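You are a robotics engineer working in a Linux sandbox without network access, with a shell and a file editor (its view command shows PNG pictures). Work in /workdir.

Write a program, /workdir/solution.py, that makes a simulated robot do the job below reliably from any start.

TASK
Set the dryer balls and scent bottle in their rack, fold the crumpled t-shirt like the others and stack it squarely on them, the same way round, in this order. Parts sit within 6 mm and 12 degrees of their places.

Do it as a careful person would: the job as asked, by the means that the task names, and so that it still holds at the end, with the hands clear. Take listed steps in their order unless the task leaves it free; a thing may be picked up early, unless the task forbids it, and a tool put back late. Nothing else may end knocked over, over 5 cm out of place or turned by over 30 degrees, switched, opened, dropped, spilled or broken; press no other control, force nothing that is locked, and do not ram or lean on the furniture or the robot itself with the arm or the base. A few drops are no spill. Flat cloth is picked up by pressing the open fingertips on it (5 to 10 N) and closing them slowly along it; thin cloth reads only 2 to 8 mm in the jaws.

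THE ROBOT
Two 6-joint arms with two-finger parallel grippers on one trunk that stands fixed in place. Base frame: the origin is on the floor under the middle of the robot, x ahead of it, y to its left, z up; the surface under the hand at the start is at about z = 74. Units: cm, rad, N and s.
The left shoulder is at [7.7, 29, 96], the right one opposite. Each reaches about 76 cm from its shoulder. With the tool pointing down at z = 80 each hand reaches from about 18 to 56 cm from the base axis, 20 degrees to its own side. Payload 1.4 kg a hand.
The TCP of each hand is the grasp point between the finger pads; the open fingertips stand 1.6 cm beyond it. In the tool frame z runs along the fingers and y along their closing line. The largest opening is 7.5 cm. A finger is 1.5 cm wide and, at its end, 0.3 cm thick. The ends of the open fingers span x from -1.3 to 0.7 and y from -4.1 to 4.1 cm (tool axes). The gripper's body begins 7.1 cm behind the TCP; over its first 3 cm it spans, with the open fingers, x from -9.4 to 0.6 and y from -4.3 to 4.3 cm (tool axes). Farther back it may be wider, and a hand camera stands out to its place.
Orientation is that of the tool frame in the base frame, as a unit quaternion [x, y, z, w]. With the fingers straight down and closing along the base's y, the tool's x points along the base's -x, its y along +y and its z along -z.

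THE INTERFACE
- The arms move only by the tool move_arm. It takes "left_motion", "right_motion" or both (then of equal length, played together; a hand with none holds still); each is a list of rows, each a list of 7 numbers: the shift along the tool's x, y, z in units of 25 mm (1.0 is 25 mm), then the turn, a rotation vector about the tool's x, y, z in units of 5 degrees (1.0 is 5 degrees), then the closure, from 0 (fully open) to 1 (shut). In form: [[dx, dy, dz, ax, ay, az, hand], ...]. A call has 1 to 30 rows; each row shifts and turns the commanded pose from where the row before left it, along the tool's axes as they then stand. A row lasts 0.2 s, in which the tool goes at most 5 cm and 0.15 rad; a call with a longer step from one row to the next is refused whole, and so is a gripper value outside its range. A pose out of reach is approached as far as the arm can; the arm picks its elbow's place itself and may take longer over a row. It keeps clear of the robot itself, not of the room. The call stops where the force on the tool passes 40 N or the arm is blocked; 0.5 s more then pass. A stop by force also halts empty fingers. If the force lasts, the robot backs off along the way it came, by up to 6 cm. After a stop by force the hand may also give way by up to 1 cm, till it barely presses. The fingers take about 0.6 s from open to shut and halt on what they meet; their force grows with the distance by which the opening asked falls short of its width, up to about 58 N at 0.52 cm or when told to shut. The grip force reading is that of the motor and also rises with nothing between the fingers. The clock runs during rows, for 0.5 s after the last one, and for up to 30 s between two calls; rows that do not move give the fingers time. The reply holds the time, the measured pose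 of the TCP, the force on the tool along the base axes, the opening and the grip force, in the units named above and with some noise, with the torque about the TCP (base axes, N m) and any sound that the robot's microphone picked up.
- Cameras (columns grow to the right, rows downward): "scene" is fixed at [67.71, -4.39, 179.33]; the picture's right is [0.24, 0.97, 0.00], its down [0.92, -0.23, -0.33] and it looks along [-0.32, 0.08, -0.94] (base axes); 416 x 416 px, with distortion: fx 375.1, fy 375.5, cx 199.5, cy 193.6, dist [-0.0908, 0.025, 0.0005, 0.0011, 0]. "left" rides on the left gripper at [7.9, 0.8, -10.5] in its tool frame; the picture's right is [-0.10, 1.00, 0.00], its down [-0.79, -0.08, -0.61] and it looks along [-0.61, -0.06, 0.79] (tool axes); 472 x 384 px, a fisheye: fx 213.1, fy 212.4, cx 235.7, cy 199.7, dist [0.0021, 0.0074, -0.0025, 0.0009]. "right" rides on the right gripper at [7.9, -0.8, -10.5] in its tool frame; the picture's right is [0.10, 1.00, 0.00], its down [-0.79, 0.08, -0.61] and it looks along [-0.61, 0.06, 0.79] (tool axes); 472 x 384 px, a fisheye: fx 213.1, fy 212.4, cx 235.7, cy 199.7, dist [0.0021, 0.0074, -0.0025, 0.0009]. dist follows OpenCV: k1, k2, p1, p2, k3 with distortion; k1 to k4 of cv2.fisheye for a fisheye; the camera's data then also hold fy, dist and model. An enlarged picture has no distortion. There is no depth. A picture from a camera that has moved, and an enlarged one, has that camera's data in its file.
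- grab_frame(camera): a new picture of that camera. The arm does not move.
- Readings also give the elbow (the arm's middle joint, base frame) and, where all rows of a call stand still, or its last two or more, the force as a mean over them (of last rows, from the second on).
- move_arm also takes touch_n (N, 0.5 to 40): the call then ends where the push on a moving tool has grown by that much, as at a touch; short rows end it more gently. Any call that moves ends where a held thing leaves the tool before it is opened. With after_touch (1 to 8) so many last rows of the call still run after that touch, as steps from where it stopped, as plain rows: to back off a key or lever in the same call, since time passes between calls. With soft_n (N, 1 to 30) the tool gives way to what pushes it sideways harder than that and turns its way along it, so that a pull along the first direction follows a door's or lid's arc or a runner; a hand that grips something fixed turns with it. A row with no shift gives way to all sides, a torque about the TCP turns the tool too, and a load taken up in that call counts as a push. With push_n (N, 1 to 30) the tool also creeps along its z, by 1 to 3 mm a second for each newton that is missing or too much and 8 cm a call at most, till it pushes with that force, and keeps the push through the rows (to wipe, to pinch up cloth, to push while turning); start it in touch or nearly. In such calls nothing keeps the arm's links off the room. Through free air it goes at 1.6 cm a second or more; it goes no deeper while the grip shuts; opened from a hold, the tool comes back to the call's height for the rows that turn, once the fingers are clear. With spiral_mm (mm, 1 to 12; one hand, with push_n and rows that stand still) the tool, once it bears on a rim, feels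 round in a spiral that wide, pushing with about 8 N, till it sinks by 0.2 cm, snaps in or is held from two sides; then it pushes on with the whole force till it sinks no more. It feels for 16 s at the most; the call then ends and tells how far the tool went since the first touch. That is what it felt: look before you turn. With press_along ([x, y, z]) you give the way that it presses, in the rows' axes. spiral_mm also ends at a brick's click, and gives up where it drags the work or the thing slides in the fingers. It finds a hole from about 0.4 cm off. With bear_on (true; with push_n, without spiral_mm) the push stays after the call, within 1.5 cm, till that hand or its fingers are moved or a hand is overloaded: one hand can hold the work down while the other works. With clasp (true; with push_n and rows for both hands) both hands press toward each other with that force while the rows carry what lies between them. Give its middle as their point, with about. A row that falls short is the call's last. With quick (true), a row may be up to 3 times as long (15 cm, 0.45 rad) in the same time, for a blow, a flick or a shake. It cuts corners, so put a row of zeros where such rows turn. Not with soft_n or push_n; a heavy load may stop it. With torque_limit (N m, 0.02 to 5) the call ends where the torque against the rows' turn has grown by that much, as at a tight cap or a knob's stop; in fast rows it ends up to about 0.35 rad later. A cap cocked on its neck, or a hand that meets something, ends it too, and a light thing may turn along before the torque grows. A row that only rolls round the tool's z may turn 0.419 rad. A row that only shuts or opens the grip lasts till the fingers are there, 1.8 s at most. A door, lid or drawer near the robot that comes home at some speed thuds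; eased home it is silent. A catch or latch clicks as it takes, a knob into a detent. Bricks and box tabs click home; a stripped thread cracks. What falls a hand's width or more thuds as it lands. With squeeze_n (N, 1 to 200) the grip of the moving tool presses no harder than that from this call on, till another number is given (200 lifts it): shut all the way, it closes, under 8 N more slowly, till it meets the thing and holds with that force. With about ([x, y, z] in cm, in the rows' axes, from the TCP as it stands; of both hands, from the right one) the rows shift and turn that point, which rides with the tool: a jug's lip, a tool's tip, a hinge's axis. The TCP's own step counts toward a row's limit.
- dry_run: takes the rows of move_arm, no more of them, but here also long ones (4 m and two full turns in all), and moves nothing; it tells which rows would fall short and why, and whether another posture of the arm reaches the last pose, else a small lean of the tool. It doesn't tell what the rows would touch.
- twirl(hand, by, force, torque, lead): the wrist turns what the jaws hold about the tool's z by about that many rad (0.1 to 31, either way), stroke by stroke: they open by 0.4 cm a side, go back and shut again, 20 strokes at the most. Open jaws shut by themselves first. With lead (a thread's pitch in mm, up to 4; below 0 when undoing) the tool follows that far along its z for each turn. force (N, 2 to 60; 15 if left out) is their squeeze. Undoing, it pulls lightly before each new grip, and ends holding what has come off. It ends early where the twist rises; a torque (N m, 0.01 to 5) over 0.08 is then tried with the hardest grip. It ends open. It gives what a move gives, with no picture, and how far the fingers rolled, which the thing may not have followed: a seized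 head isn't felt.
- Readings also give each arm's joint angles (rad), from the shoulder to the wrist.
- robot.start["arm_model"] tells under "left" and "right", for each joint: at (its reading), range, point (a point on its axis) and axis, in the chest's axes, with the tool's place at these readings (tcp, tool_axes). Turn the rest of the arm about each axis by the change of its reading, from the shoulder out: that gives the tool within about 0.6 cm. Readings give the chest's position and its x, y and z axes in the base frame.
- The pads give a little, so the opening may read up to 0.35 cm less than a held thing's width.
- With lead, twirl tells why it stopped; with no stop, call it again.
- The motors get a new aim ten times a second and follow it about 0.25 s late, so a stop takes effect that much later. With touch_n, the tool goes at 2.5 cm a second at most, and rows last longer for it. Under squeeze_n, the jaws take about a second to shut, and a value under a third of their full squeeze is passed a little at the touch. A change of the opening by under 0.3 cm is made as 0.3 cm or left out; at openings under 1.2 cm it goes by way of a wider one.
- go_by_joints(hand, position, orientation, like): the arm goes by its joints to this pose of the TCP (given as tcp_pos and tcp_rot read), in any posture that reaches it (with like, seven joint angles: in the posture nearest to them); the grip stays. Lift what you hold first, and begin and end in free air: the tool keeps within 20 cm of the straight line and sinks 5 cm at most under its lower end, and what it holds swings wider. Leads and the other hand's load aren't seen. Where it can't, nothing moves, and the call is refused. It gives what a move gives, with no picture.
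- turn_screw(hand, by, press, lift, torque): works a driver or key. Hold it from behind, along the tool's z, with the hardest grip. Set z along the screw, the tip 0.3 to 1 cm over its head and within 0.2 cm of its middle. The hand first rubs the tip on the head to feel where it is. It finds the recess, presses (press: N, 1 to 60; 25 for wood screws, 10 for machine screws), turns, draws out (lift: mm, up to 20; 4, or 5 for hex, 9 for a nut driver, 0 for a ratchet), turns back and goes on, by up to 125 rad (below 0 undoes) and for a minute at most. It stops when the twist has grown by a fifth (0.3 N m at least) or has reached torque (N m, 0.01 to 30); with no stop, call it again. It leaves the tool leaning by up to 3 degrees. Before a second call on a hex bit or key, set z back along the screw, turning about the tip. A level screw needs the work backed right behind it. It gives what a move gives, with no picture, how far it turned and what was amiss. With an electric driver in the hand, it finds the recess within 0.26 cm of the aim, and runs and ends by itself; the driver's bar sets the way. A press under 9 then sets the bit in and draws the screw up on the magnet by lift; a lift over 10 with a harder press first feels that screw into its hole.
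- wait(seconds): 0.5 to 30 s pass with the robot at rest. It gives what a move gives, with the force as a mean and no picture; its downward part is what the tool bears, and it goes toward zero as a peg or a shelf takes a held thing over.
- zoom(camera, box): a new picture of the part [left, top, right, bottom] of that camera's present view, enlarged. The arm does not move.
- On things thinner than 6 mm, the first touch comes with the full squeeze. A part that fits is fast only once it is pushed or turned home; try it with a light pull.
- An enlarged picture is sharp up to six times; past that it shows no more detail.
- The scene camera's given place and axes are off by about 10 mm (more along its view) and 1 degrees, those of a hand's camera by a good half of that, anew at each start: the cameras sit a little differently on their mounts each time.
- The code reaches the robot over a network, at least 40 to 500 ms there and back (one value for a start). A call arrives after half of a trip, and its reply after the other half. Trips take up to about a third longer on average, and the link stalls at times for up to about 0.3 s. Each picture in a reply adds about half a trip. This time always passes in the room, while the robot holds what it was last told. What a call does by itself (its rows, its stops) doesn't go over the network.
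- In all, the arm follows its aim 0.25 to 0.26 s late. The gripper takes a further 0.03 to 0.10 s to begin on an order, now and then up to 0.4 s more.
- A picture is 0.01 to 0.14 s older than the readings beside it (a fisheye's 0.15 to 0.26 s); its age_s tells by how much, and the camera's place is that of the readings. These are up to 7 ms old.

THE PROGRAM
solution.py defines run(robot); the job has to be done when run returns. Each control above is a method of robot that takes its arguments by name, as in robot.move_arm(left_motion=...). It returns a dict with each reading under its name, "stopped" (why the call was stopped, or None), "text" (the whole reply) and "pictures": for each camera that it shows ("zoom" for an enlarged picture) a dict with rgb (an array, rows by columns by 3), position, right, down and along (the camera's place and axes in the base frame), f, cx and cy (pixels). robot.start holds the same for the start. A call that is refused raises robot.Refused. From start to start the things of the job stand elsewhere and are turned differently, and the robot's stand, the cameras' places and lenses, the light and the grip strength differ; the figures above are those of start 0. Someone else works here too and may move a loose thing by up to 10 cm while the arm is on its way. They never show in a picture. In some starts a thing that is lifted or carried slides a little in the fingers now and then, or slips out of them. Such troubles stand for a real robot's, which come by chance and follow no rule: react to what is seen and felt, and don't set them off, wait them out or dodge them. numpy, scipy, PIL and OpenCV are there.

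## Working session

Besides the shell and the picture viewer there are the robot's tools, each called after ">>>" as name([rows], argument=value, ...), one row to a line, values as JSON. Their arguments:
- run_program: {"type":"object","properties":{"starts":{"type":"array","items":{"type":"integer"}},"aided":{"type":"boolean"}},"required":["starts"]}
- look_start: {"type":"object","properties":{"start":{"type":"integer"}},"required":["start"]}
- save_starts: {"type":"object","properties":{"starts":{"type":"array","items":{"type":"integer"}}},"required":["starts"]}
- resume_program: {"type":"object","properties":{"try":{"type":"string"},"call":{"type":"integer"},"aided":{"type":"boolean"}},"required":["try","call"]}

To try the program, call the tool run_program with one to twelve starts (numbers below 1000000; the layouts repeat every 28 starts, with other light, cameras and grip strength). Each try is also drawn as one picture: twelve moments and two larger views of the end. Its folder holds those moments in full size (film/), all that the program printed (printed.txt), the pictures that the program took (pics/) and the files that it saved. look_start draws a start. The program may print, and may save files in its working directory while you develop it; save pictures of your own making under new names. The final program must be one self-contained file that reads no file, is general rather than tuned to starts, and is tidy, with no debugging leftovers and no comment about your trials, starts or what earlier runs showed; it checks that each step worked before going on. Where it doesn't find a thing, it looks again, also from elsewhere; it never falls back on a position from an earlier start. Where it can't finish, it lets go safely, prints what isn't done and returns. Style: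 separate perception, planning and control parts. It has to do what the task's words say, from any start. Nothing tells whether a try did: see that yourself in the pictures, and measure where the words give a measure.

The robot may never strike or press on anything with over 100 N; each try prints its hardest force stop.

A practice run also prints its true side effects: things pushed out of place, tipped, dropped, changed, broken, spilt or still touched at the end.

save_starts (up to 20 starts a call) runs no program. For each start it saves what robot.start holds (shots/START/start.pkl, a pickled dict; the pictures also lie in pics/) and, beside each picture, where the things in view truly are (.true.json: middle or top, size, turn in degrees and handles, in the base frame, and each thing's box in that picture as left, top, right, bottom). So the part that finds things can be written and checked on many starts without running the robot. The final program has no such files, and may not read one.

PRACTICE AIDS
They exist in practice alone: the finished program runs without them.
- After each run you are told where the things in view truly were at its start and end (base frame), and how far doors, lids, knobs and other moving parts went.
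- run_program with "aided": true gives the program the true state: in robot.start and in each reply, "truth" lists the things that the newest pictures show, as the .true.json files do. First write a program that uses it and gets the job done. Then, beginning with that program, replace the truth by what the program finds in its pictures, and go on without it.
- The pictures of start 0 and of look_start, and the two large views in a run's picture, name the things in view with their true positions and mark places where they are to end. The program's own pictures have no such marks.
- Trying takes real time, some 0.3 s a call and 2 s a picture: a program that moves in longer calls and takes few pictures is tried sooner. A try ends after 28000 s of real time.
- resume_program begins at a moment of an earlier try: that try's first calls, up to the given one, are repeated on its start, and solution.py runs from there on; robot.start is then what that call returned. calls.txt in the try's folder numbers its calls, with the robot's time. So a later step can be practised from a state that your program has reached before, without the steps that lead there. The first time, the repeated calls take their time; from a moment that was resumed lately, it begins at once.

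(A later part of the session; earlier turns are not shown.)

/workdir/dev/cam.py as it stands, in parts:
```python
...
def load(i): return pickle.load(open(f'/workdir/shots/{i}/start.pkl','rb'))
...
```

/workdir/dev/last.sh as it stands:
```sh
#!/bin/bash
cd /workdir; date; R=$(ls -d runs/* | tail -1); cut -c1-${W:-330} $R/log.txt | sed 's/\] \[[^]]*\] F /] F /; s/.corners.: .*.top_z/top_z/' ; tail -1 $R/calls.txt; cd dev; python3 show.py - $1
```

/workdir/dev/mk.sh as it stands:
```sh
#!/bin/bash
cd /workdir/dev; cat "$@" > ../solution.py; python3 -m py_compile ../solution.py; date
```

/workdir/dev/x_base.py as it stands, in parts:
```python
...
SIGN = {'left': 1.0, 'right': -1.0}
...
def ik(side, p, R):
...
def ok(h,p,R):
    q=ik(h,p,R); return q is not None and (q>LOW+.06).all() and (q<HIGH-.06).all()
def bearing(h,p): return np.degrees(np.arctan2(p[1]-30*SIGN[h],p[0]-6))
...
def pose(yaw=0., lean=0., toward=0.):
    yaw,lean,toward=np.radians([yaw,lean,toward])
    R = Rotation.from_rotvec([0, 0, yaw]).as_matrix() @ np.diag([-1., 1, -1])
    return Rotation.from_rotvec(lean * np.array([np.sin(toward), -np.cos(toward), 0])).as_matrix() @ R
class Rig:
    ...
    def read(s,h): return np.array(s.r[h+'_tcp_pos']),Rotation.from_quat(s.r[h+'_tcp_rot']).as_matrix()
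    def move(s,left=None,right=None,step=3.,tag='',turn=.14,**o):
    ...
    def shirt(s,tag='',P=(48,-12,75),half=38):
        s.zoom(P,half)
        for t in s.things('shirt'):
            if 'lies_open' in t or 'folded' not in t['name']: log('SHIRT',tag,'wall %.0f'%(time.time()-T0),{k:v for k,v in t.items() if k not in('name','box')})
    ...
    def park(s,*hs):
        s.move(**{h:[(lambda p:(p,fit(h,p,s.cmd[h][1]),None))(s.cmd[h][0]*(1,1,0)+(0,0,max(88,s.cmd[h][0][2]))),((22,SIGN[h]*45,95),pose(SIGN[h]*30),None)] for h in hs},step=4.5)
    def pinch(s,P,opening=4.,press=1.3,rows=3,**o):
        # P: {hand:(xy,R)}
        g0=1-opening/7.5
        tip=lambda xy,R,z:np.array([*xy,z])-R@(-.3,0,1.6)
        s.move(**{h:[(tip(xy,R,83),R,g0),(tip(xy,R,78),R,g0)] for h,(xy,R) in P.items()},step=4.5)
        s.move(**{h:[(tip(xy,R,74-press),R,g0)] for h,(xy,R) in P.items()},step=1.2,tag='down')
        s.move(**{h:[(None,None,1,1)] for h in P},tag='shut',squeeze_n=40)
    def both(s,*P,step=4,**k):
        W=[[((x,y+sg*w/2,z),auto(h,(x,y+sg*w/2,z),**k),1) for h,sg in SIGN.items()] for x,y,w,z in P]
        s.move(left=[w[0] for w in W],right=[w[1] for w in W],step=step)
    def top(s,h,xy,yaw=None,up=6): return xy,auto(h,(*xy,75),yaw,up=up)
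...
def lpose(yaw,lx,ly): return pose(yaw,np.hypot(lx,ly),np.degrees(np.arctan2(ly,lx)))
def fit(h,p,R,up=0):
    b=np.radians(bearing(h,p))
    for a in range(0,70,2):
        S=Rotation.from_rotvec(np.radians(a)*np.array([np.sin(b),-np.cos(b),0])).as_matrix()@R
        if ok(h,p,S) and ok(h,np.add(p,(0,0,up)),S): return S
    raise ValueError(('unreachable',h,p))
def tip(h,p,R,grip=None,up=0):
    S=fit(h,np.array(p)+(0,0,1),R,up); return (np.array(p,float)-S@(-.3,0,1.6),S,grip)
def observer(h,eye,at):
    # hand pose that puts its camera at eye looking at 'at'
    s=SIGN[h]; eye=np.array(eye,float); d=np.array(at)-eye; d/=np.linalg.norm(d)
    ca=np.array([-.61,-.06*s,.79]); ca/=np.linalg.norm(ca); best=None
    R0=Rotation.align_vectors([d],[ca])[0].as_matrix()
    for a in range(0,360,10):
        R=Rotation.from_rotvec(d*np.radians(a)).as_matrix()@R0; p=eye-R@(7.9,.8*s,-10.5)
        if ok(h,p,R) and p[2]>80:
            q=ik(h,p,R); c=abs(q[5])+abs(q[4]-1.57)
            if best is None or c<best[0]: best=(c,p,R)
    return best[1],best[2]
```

View /workdir/view/a.png

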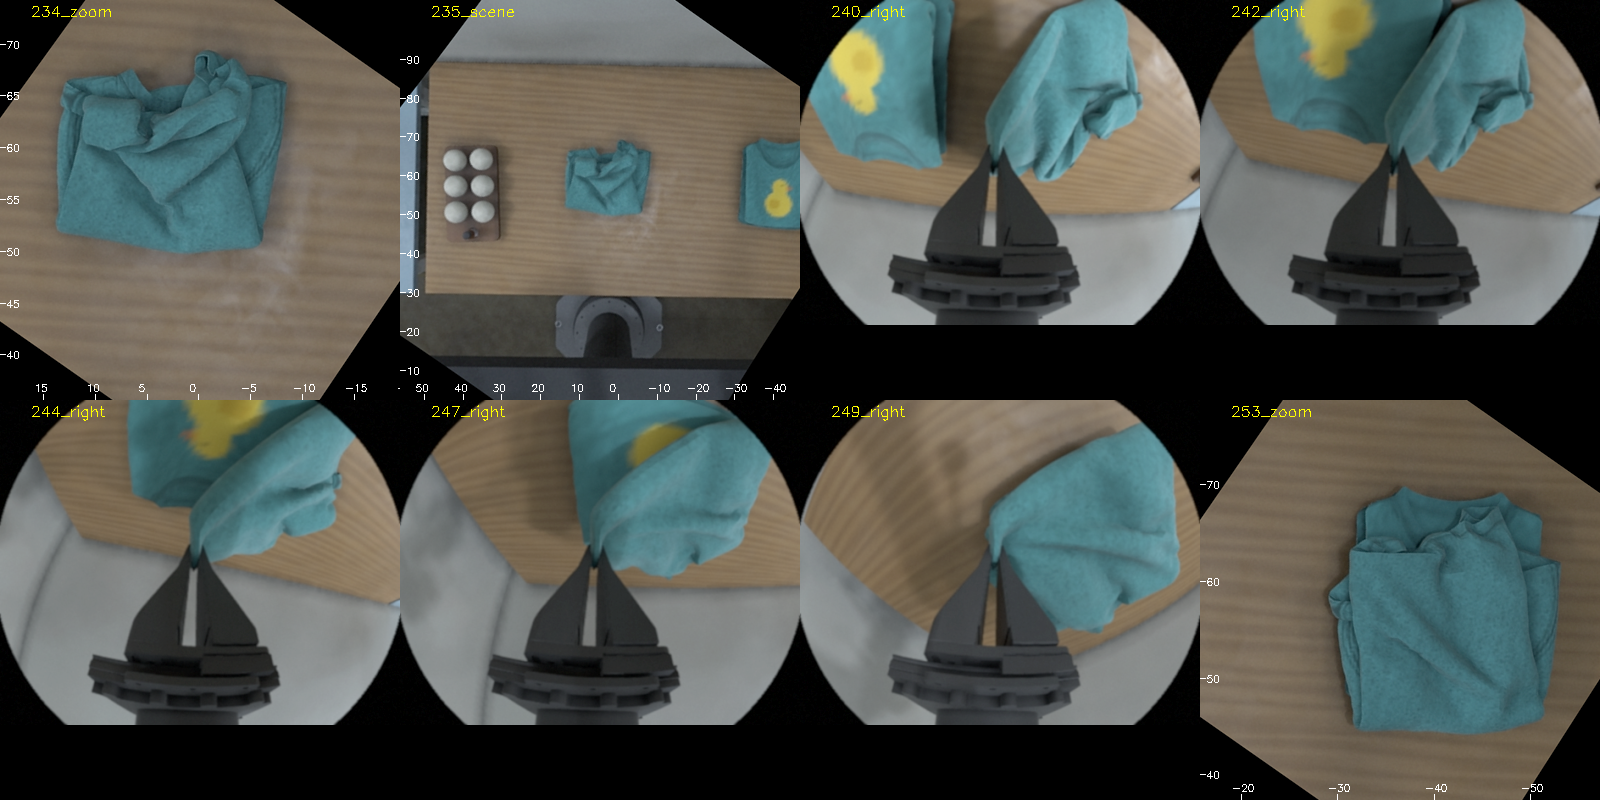

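```bash
cd /workdir/dev; sed -n '/def run/,$p' ../runs/013_start14/solution.py | head -20; cat > x1.py <<'EOF'
def run(robot):
    g=Rig(robot)
    g.pinch({'left':g.top('left',(52.3,-4.3),-20),'right':g.top('right',(47.5,-16.7),0)},opening=3.)
    g.both((52,-8,14,85),(48,-4,24,105),(40,-2,33,117),(34,-2,35,117))
    g.both((35,-2,34,112),(50,-2,34,90),(62,-2,34,81),(70,-2,34,79))
    g.move(left=[(None,None,.6,1)],right=[(None,None,.6,1)])
    g.park('left','right')
    g.shirt('free',(52,-2,75),28)
EOF
./mk.sh x_base.py x1.py
```

```text
def run(robot):
    g=Rig(robot)
    g.pinch({'left':g.top('left',(52.3,-4.3),-20),'right':g.top('right',(47.5,-16.7),0)},opening=3.)
    robot.grab_frame(camera='left'); robot.grab_frame(camera='right')
    g.both((48,-9,16,90),(50,-2,22,105),(55,0,26,117),yaw=0)
    for w in (28,30,32,34,36):
        g.both((55,0,w,117),yaw=0,step=.5)
        log('gap',w,g.read('left')[0][1]-g.read('right')[0][1])
        if w in (30,34): g.shirt('hang',(55,0,105),25); robot.grab_frame(camera='left')
    g.both((66,0,34,116),(66,0,34,112),yaw=0)
    g.both((50,0,34,90),(38,0,34,80),(32,0,34,77),yaw=0)
    g.move(left=[(None,None,.6,1)],right=[(None,None,.6,1)])
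    g.park('left','right')
    g.shirt('free',(50,0,75),28)
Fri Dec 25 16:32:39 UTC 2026
```

>>> resume_program(try="runs/005_start14", call=80, aided=true)

```text
start 14: the program ran to its end; ended at 183 s after 8 calls; force stops 0; side effects: none; picture: runs/025_start14/film.png
truly, at the start (base frame, cm): wooden ball rack middle [55.9, 34.9, 74.9], turned 93.0 degrees; wool dryer ball middle [47.6, 3.8, 76.6], turned -4.0 degrees; wool dryer ball middle [67.3, 3.4, 76.6], turned -174.0 degrees; wool dryer ball middle [53.1, 21.6, 76.6], turned 3.0 degrees; wool dryer ball middle [41.5, 19.9, 76.6], turned 33.0 degrees; wool dryer ball middle [43.2, -5.8, 76.6], turned 35.0 degrees; wool dryer ball middle [35.1, -21.6, 76.6], turned -111.0 degrees; scent bottle middle [42.5, -15.3, 77.2], turned 22.0 degrees; teal t-shirt middle [57.2, -14.0, 76.2], its own corners (two of the hem, then the upper outer ends) [[52.1, -16.4, 74.3], [57.6, -13.4, 74.2], [60.4, -20.2, 74.1], [52.8, -2.5, 74.1]], the middle of its top edge [61.7, -10.5, 74.2], 22% lying open
truly, at the end (base frame, cm): wooden ball rack middle [55.9, 34.9, 74.9], turned 93.0 degrees; wool dryer ball middle [57.7, 38.3, 77.5], turned 80.0 degrees; wool dryer ball middle [51.5, 31.4, 77.5], turned -178.0 degrees; wool dryer ball middle [64.5, 32.0, 77.6], turned -44.0 degrees; wool dryer ball middle [64.1, 38.6, 77.5], turned 93.0 degrees; wool dryer ball middle [57.9, 31.6, 77.5], turned 28.0 degrees; wool dryer ball middle [51.2, 38.1, 77.5], turned 0.0 degrees; scent bottle middle [45.8, 34.3, 77.7], turned 94.0 degrees; teal t-shirt middle [60.4, -5.8, 74.8], its own corners (two of the hem, then the upper outer ends) [[67.7, -19.1, 74.9], [66.9, -30.7, 74.2], [41.9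, -12.6, 74.1], [70.6, 15.2, 76.8]], the middle of its top edge [48.8, 9.5, 74.2], 72% lying open; folded teal t-shirt middle [59.9, -42.9, 77.1], turned -93.0 degrees; folded teal t-shirt middle [59.8, -42.9, 75.0], turned -96.0 degrees; wooden tray middle [50.0, 73.0, 75.1], turned -90.0 degrees
```

```bash
cd /workdir/dev; ./last.sh
```

```text
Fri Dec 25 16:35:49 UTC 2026
 t 165.7 left at [51.8  -4.31 80.97] err [ 0.28 -0.49  1.63] F [4.7, -3.1, 0.5] open 3.11 0.0 
 t 165.7 right at [ 47.48 -16.91  80.85] err [ 0.28 -0.21  1.25] F [3.8, 0.4, 1.0] open 3.11 0.1 
down t 168.0 left at [52.09 -4.58 76.67] err [ 0.57 -0.76  2.63] F [-2.4, 2.4, 5.3] open 3.11 0.0 
down t 168.0 right at [ 47.42 -16.59  75.9 ] err [0.22 0.11 1.6 ] F [-4.6, -2.5, 4.5] open 2.8 0.2 
shut t 170.4 left at [52.3  -4.79 76.63] err [ 0.78 -0.97  2.59] F [-5.1, 2.8, 3.7] open 0.23 37.1 
shut t 170.4 right at [ 47.47 -16.3   75.91] err [0.27 0.4  1.61] F [-1.4, -0.1, 4.2] open 0.31 37.6 
 t 174.1 left at [ 34.23  15.48 117.26] err [ 0.23 -0.02  0.26] F [2.6, -2.0, 6.8] open 0.23 36.9 
 t 174.1 right at [ 33.82 -19.86 117.18] err [-0.18 -0.36  0.18] F [4.0, 0.9, 4.5] open 0.3 37.0 
 t 178.1 left at [69.84 14.18 79.69] err [-0.16 -0.82  0.69] F [-11.3, 2.2, 1.0] open 0.23 36.5 
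 t 178.1 right at [ 70.   -18.67  80.32] err [0.   0.33 1.32] F [8.2, 1.4, 0.6] open 0.3 37.3 
 t 179.2 left at [70.3  14.1  79.88] err [ 0.3  -0.9   0.88] F [3.9, -1.2, 0.5] open 3.04 0.0 
 t 179.2 right at [ 69.93 -18.81  80.09] err [-0.07  0.19  1.09] F [-9.1, -2.0, 0.2] open 3.0 0.0 
 t 182.9 left at [22.68 45.16 94.5 ] err [ 0.68  0.16 -0.5 ] F [0.7, 0.6, 0.3] open 3.04 0.0 
 t 182.9 right at [ 22.52 -45.26  95.31] err [ 0.52 -0.26  0.31] F [2.9, -1.9, 0.6] open 3.0 0.1 
SHIRT free wall 158 {'centre': [60.4, -5.8, 74.8], top_z': 78.3, 'own_corners': [[67.7, -19.1, 74.9], [66.9, -30.7, 74.2], [41.9, -12.6, 74.1], [70.6, 15.2, 76.8]], 'lies_open': 0.72, 'neck': [48.8, 9.5, 74.2]}
88 183.2 s zoom
/workdir/runs/025_start14 2
```

View /workdir/view/a.png

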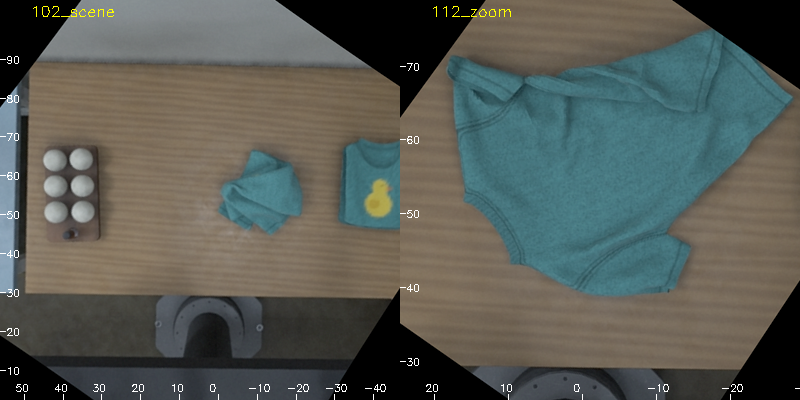

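```bash
cd /workdir/dev; cat > x1.py <<'EOF'
def run(robot):
    g=Rig(robot)
    A={'left':(59.9,14.1),'right':(42,.7)}; Y={'left':0,'right':69}
    g.pinch({h:(A[h],fit(h,(*A[h],76),pose(Y[h]),7)) for h in A},opening=3.5,press=.8)
    robot.grab_frame(camera='left'); robot.grab_frame(camera='right')
    w=np.linalg.norm(np.subtract(A['left'],A['right']))+.3
    def duo(*P,step=4):
        W={h:[] for h in A}
        for x,y,z,th,lean in P:
            for h,s in SIGN.items():
                p=np.array([x+s*w/2*np.cos(np.radians(th)),y+s*w/2*np.sin(np.radians(th)),z])
                W[h].append(tip(h,p,lpose(Y[h]+(th-37)*.85,lean,0),1))
        g.move(**W,step=step)
    duo((51,6,85,45,0),(52,3,95,65,0),(53,0,105,80,0),(55,-3,113,90,0),(58,-3,117,90,0),(65,-3,117,90,0),(71,-3,116,90,0))
    robot.grab_frame(camera='left'); g.shirt('hang',(66,-3,100),25)
    duo((71,-3,112,90,0),(62,-3,100,90,0),(52,-3,90,90,20),(40,-3,80,90,25),(31.5,-3,75.5,90,25),step=3)
    robot.grab_frame(camera='left'); robot.grab_frame(camera='right')
    g.move(left=[(None,None,.6,1)],right=[(None,None,.6,1)])
    g.move(**{h:[(g.cmd[h][0]+(-3,0,5),None,None)] for h in A})
    g.park('left','right')
    g.shirt('free',(50,-2,75),28)
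EOF
./mk.sh x_base.py x1.py
```

```text
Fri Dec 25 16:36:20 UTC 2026
```

>>> resume_program(try="runs/025_start14", call=88, aided=true)

```text
start 14: the program crashed; ended at 192 s after 6 calls; force stops 0; side effects: db tee is still touched; picture: runs/026_start14/film.png
truly, at the start (base frame, cm): wooden ball rack middle [55.9, 34.9, 74.9], turned 93.0 degrees; wool dryer ball middle [47.6, 3.8, 76.6], turned -4.0 degrees; wool dryer ball middle [67.3, 3.4, 76.6], turned -174.0 degrees; wool dryer ball middle [53.1, 21.6, 76.6], turned 3.0 degrees; wool dryer ball middle [41.5, 19.9, 76.6], turned 33.0 degrees; wool dryer ball middle [43.2, -5.8, 76.6], turned 35.0 degrees; wool dryer ball middle [35.1, -21.6, 76.6], turned -111.0 degrees; scent bottle middle [42.5, -15.3, 77.2], turned 22.0 degrees; teal t-shirt middle [57.2, -14.0, 76.2], its own corners (two of the hem, then the upper outer ends) [[52.1, -16.4, 74.3], [57.6, -13.4, 74.2], [60.4, -20.2, 74.1], [52.8, -2.5, 74.1]], the middle of its top edge [61.7, -10.5, 74.2], 22% lying open
truly, at the end (base frame, cm): wooden ball rack middle [55.9, 34.9, 74.9], turned 93.0 degrees; wool dryer ball middle [57.7, 38.3, 77.5], turned 80.0 degrees; wool dryer ball middle [51.5, 31.4, 77.5], turned -178.0 degrees; wool dryer ball middle [64.5, 32.0, 77.6], turned -44.0 degrees; wool dryer ball middle [64.1, 38.6, 77.5], turned 93.0 degrees; wool dryer ball middle [57.9, 31.6, 77.5], turned 28.0 degrees; wool dryer ball middle [51.2, 38.1, 77.5], turned 0.0 degrees; scent bottle middle [45.8, 34.3, 77.7], turned 94.0 degrees; teal t-shirt middle [60.2, -5.4, 74.8], its own corners (two of the hem, then the upper outer ends) [[67.1, -18.9, 74.8], [66.1, -30.7, 74.3], [41.9, -12.7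, 74.1], [70.6, 15.6, 76.6]], the middle of its top edge [49.0, 10.0, 74.5], 71% lying open
Traceback (most recent call last):
  File "solution.py", line 155, in run
    duo((51,6,85,45,0),(52,3,95,65,0),(53,0,105,80,0),(55,-3,113,90,0),(58,-3,117,90,0),(65,-3,117,90,0),(71,-3,116,90,0))
    ~~~^^^^^^^^^^^^^^^^^^^^^^^^^^^^^^^^^^^^^^^^^^^^^^^^^^^^^^^^^^^^^^^^^^^^^^^^^^^^^^^^^^^^^^^^^^^^^^^^^^^^^^^^^^^^^^^^^^^
  File "solution.py", line 153, in duo
    W[h].append(tip(h,p,lpose(Y[h]+(th-37)*.85,lean,0),1))
                ~~~^^^^^^^^^^^^^^^^^^^^^^^^^^^^^^^^^^^^^^
  File "solution.py", line 130, in tip
    S=fit(h,np.array(p)+(0,0,1),R,up); return (np.array(p,float)-S@(-.3,0,1.6),S,grip)
  File "solution.py", line 128, in fit
    raise ValueError(('unreachable',h,p))
ValueError: ('unreachable', 'left', array([ 65.  ,   8.33, 118.  ]))
```

```bash
cd /workdir/dev; ./last.sh
```

```text
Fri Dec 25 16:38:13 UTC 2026
 t 187.3 left at [58.84 13.81 80.94] err [-0.21 -0.45  1.56] F [0.8, 0.0, 1.7] open 3.34 0.0 
 t 187.3 right at [41.52  0.62 80.53] err [-0.37  0.2   0.93] F [0.8, 0.1, 1.4] open 3.6 0.1 
down t 188.8 left at [58.78 13.75 76.31] err [-0.27 -0.51  1.73] F [-3.1, 1.6, 6.4] open 3.34 0.0 
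down t 188.8 right at [41.69  0.72 76.12] err [-0.2   0.3   1.32] F [-4.6, -3.2, 5.3] open 3.6 0.0 
shut t 191.4 left at [58.93 13.46 76.36] err [-0.12 -0.8   1.78] F [2.1, -0.8, 3.7] open 0.23 36.7 
shut t 191.4 right at [41.95  0.68 76.12] err [0.06 0.26 1.32] F [2.5, 2.2, 4.0] open 0.22 36.9 
94 191.9 s grab_frame
/workdir/runs/026_start14 4
```

View /workdir/view/a.png

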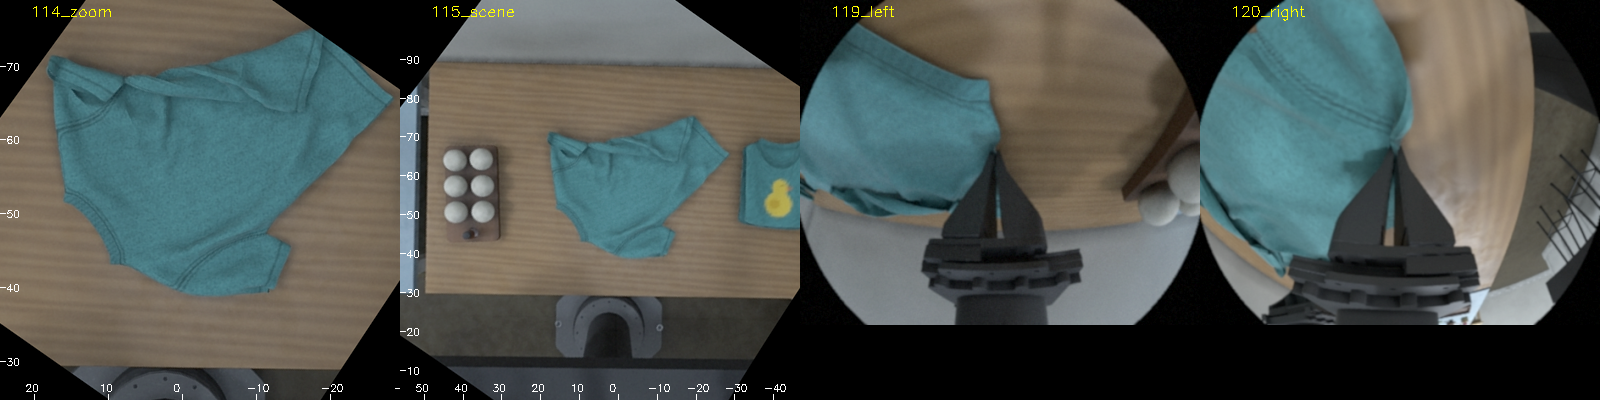

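```bash
cd /workdir/dev; python3 - <<'EOF'
s=open('x_base.py').read()
a=s.index('def fit('); b=s.index('def observer')
s=s[:a]+'''def fit(h,p,R,up=0,off=(0,0,0)):
    b=np.radians(bearing(h,p))
    for a in range(0,112,2):
        S=Rotation.from_rotvec(np.radians(a)*np.array([np.sin(b),-np.cos(b),0])).as_matrix()@R
        q=np.array(p)-S@off
        if ok(h,q,S) and ok(h,np.add(q,(0,0,up)),S): return S
    raise ValueError(('unreachable',h,p))
def tip(h,p,R,grip=None,up=0):
    S=fit(h,p,R,up,(-.3,0,1.6)); return (np.array(p,float)-S@(-.3,0,1.6),S,grip)
'''+s[b:]
open('x_base.py','w').write(s)
EOF
cat > mock.py <<'EOF'
import sys,os,numpy as np
os.chdir('/tmp'); sys.path.insert(0,'/workdir'); sys.path.insert(0,'/workdir/dev')
import cam, solution as S
from scipy.spatial.transform import Rotation
class Fake:
    def __init__(s):
        s.start=cam.load(14); s.p={h:((22,S.SIGN[h]*45,95),S.pose(S.SIGN[h]*30)) for h in S.SIGN}; s.start.update(s.r()); s.n=0
    def r(s):
        d=dict(stopped=None,time_s=0,truth=[],pictures={'zoom':None,'scene':None,'left':None,'right':None})
        for h,(p,R) in s.p.items(): d.update({h+'_tcp_pos':list(p),h+'_tcp_rot':Rotation.from_matrix(R).as_quat(),h+'_opening':3,h+'_grasp_force':0,h+'_ft_force':[0,0,0]})
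        if not hasattr(s,'n'): d.pop('pictures')
        return d
    def move_arm(s,**k):
        s.n+=1
        for h in S.SIGN:
            for i,row in enumerate(k.get(h+'_motion',[])):
                p,R=s.p[h]; p=p+R@np.array(row[:3])*2.5; R=R@Rotation.from_rotvec(np.radians(5)*np.array(row[3:6])).as_matrix(); s.p[h]=(p,R)
                q=S.ik(h,p,R)
                if q is None or (q<S.LOW).any() or (q>S.HIGH).any(): print('BAD call',s.n,h,'row',i,p,q)
        return s.r()
    def __getattr__(s,n):
        if n=='n': raise AttributeError
        return lambda **k:s.r()
S.run(Fake()); print('mock ok')
EOF
python3 - <<'EOF'
s=open('/workdir/dev/x1.py').read()
s=s.replace("""    g.pinch({h:(A[h],fit(h,(*A[h],76),pose(Y[h]),7)) for h in A},opening=3.5,press=.8)
    robot.grab_frame(camera='left'); robot.grab_frame(camera='right')
""","""    g.pinch({h:(A[h],fit(h,(*A[h],76),pose(Y[h]),7)) for h in A},opening=3.5,press=.8)
""")
open('/workdir/dev/x1.py','w').write(s)
EOF
./mk.sh x_base.py x1.py; python3 mock.py
```

```text
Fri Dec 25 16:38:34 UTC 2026
mock ok
```

>>> resume_program(try="runs/025_start14", call=88, aided=true)

```text
start 14: the program ran to its end; ended at 210 s after 14 calls; force stops 0; side effects: none; picture: runs/027_start14/film.png
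truly, at the start (base frame, cm): wooden ball rack middle [55.9, 34.9, 74.9], turned 93.0 degrees; wool dryer ball middle [47.6, 3.8, 76.6], turned -4.0 degrees; wool dryer ball middle [67.3, 3.4, 76.6], turned -174.0 degrees; wool dryer ball middle [53.1, 21.6, 76.6], turned 3.0 degrees; wool dryer ball middle [41.5, 19.9, 76.6], turned 33.0 degrees; wool dryer ball middle [43.2, -5.8, 76.6], turned 35.0 degrees; wool dryer ball middle [35.1, -21.6, 76.6], turned -111.0 degrees; scent bottle middle [42.5, -15.3, 77.2], turned 22.0 degrees; teal t-shirt middle [57.2, -14.0, 76.2], its own corners (two of the hem, then the upper outer ends) [[52.1, -16.4, 74.3], [57.6, -13.4, 74.2], [60.4, -20.2, 74.1], [52.8, -2.5, 74.1]], the middle of its top edge [61.7, -10.5, 74.2], 22% lying open
truly, at the end (base frame, cm): wooden ball rack middle [55.9, 34.9, 74.9], turned 93.0 degrees; wool dryer ball middle [57.7, 38.3, 77.5], turned 80.0 degrees; wool dryer ball middle [51.5, 31.4, 77.5], turned -178.0 degrees; wool dryer ball middle [64.5, 32.0, 77.6], turned -44.0 degrees; wool dryer ball middle [64.1, 38.6, 77.5], turned 93.0 degrees; wool dryer ball middle [57.9, 31.6, 77.5], turned 28.0 degrees; wool dryer ball middle [51.2, 38.1, 77.5], turned 0.0 degrees; scent bottle middle [45.8, 34.3, 77.7], turned 94.0 degrees; teal t-shirt middle [48.3, -2.1, 74.5], its own corners (two of the hem, then the upper outer ends) [[70.4, 12.8, 74.6], [70.7, -16.4, 74.4], [40.6, -19.4, 74.1], [40.0, 20.3, 74.5]], the middle of its top edge [28.6, -2.5, 73.2], 93% lying open; folded teal t-shirt middle [59.9, -42.9, 77.1], turned -93.0 degrees; folded teal t-shirt middle [59.8, -42.9, 75.0], turned -96.0 degrees
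```

```bash
cd /workdir/dev; ./last.sh
```

```text
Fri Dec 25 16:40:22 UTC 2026
 t 187.3 left at [58.81 13.89 80.87] err [-0.24 -0.37  1.49] F [-2.5, 0.9, 1.6] open 3.34 0.0 
 t 187.3 right at [41.44  0.61 80.46] err [-0.45  0.19  0.86] F [0.8, 0.1, 1.4] open 3.6 0.1 
down t 188.8 left at [58.82 13.77 76.31] err [-0.23 -0.49  1.73] F [3.1, 0.1, 6.1] open 3.34 0.0 
down t 188.8 right at [41.61  0.76 76.13] err [-0.28  0.34  1.33] F [1.3, 0.7, 4.2] open 3.6 0.2 
shut t 191.4 left at [59.04 13.43 76.38] err [-0.01 -0.83  1.8 ] F [-2.7, 0.6, 2.9] open 0.23 37.1 
shut t 191.4 right at [41.9   0.63 76.11] err [0.01 0.21 1.31] F [0.8, 1.3, 2.3] open 0.22 37.3 
 t 196.2 left at [ 68.64   8.1  116.02] err [-0.77 -0.48 -0.24] F [-12.1, 2.1, -6.9] open 0.23 36.5 
 t 196.2 right at [ 68.67 -14.69 116.44] err [-1.    0.26 -0.26] F [-10.7, -3.6, -5.6] open 0.22 37.4 
SHIRT hang wall 44 {'centre': [70.9, -2.8, 97.8], top_z': 115.2, 'own_corners': [[75.7, 4.2, 76.6], [70.8, -16.1, 75.8], [68.0, -20.5, 104.1], [69.1, 12.2, 102.8]], 'lies_open': 0.15, 'neck': [68.0, -2.9, 110.9]}
 t 202.0 left at [30.12  7.22 77.38] err [-0.51 -0.9   0.52] F [3.3, -2.3, -1.8] open 0.22 37.0 
 t 202.0 right at [ 31.01 -13.82  77.09] err [0.08 0.78 0.09] F [1.0, 0.3, 2.3] open 0.22 37.5 
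 t 203.8 left at [30.    7.43 77.31] err [-0.63 -0.69  0.45] F [1.5, -1.5, -1.6] open 3.02 0.0 
 t 203.8 right at [ 30.97 -13.96  77.01] err [0.04 0.64 0.01] F [0.2, 1.4, 2.7] open 3.02 0.0 
 t 204.9 left at [27.    7.93 82.02] err [-0.63 -0.19  0.16] F [2.9, -1.8, -1.5] open 3.02 0.1 
 t 204.9 right at [ 27.93 -14.45  81.38] err [-0.    0.15 -0.62] F [2.8, 1.3, -1.9] open 3.02 0.1 
 t 210.0 left at [21.53 44.59 95.24] err [-0.47 -0.41  0.24] F [-1.4, -2.3, -1.0] open 3.02 0.0 
 t 210.0 right at [ 21.37 -44.86  94.8 ] err [-0.63  0.14 -0.2 ] F [0.1, 1.1, 0.1] open 3.02 0.0 
SHIRT free wall 77 {'centre': [48.3, -2.1, 74.5], top_z': 76.7, 'own_corners': [[70.4, 12.8, 74.6], [70.7, -16.4, 74.4], [40.6, -19.4, 74.1], [40.0, 20.3, 74.5]], 'lies_open': 0.93, 'neck': [28.6, -2.5, 73.2]}
102 210.2 s zoom
/workdir/runs/027_start14 7
```

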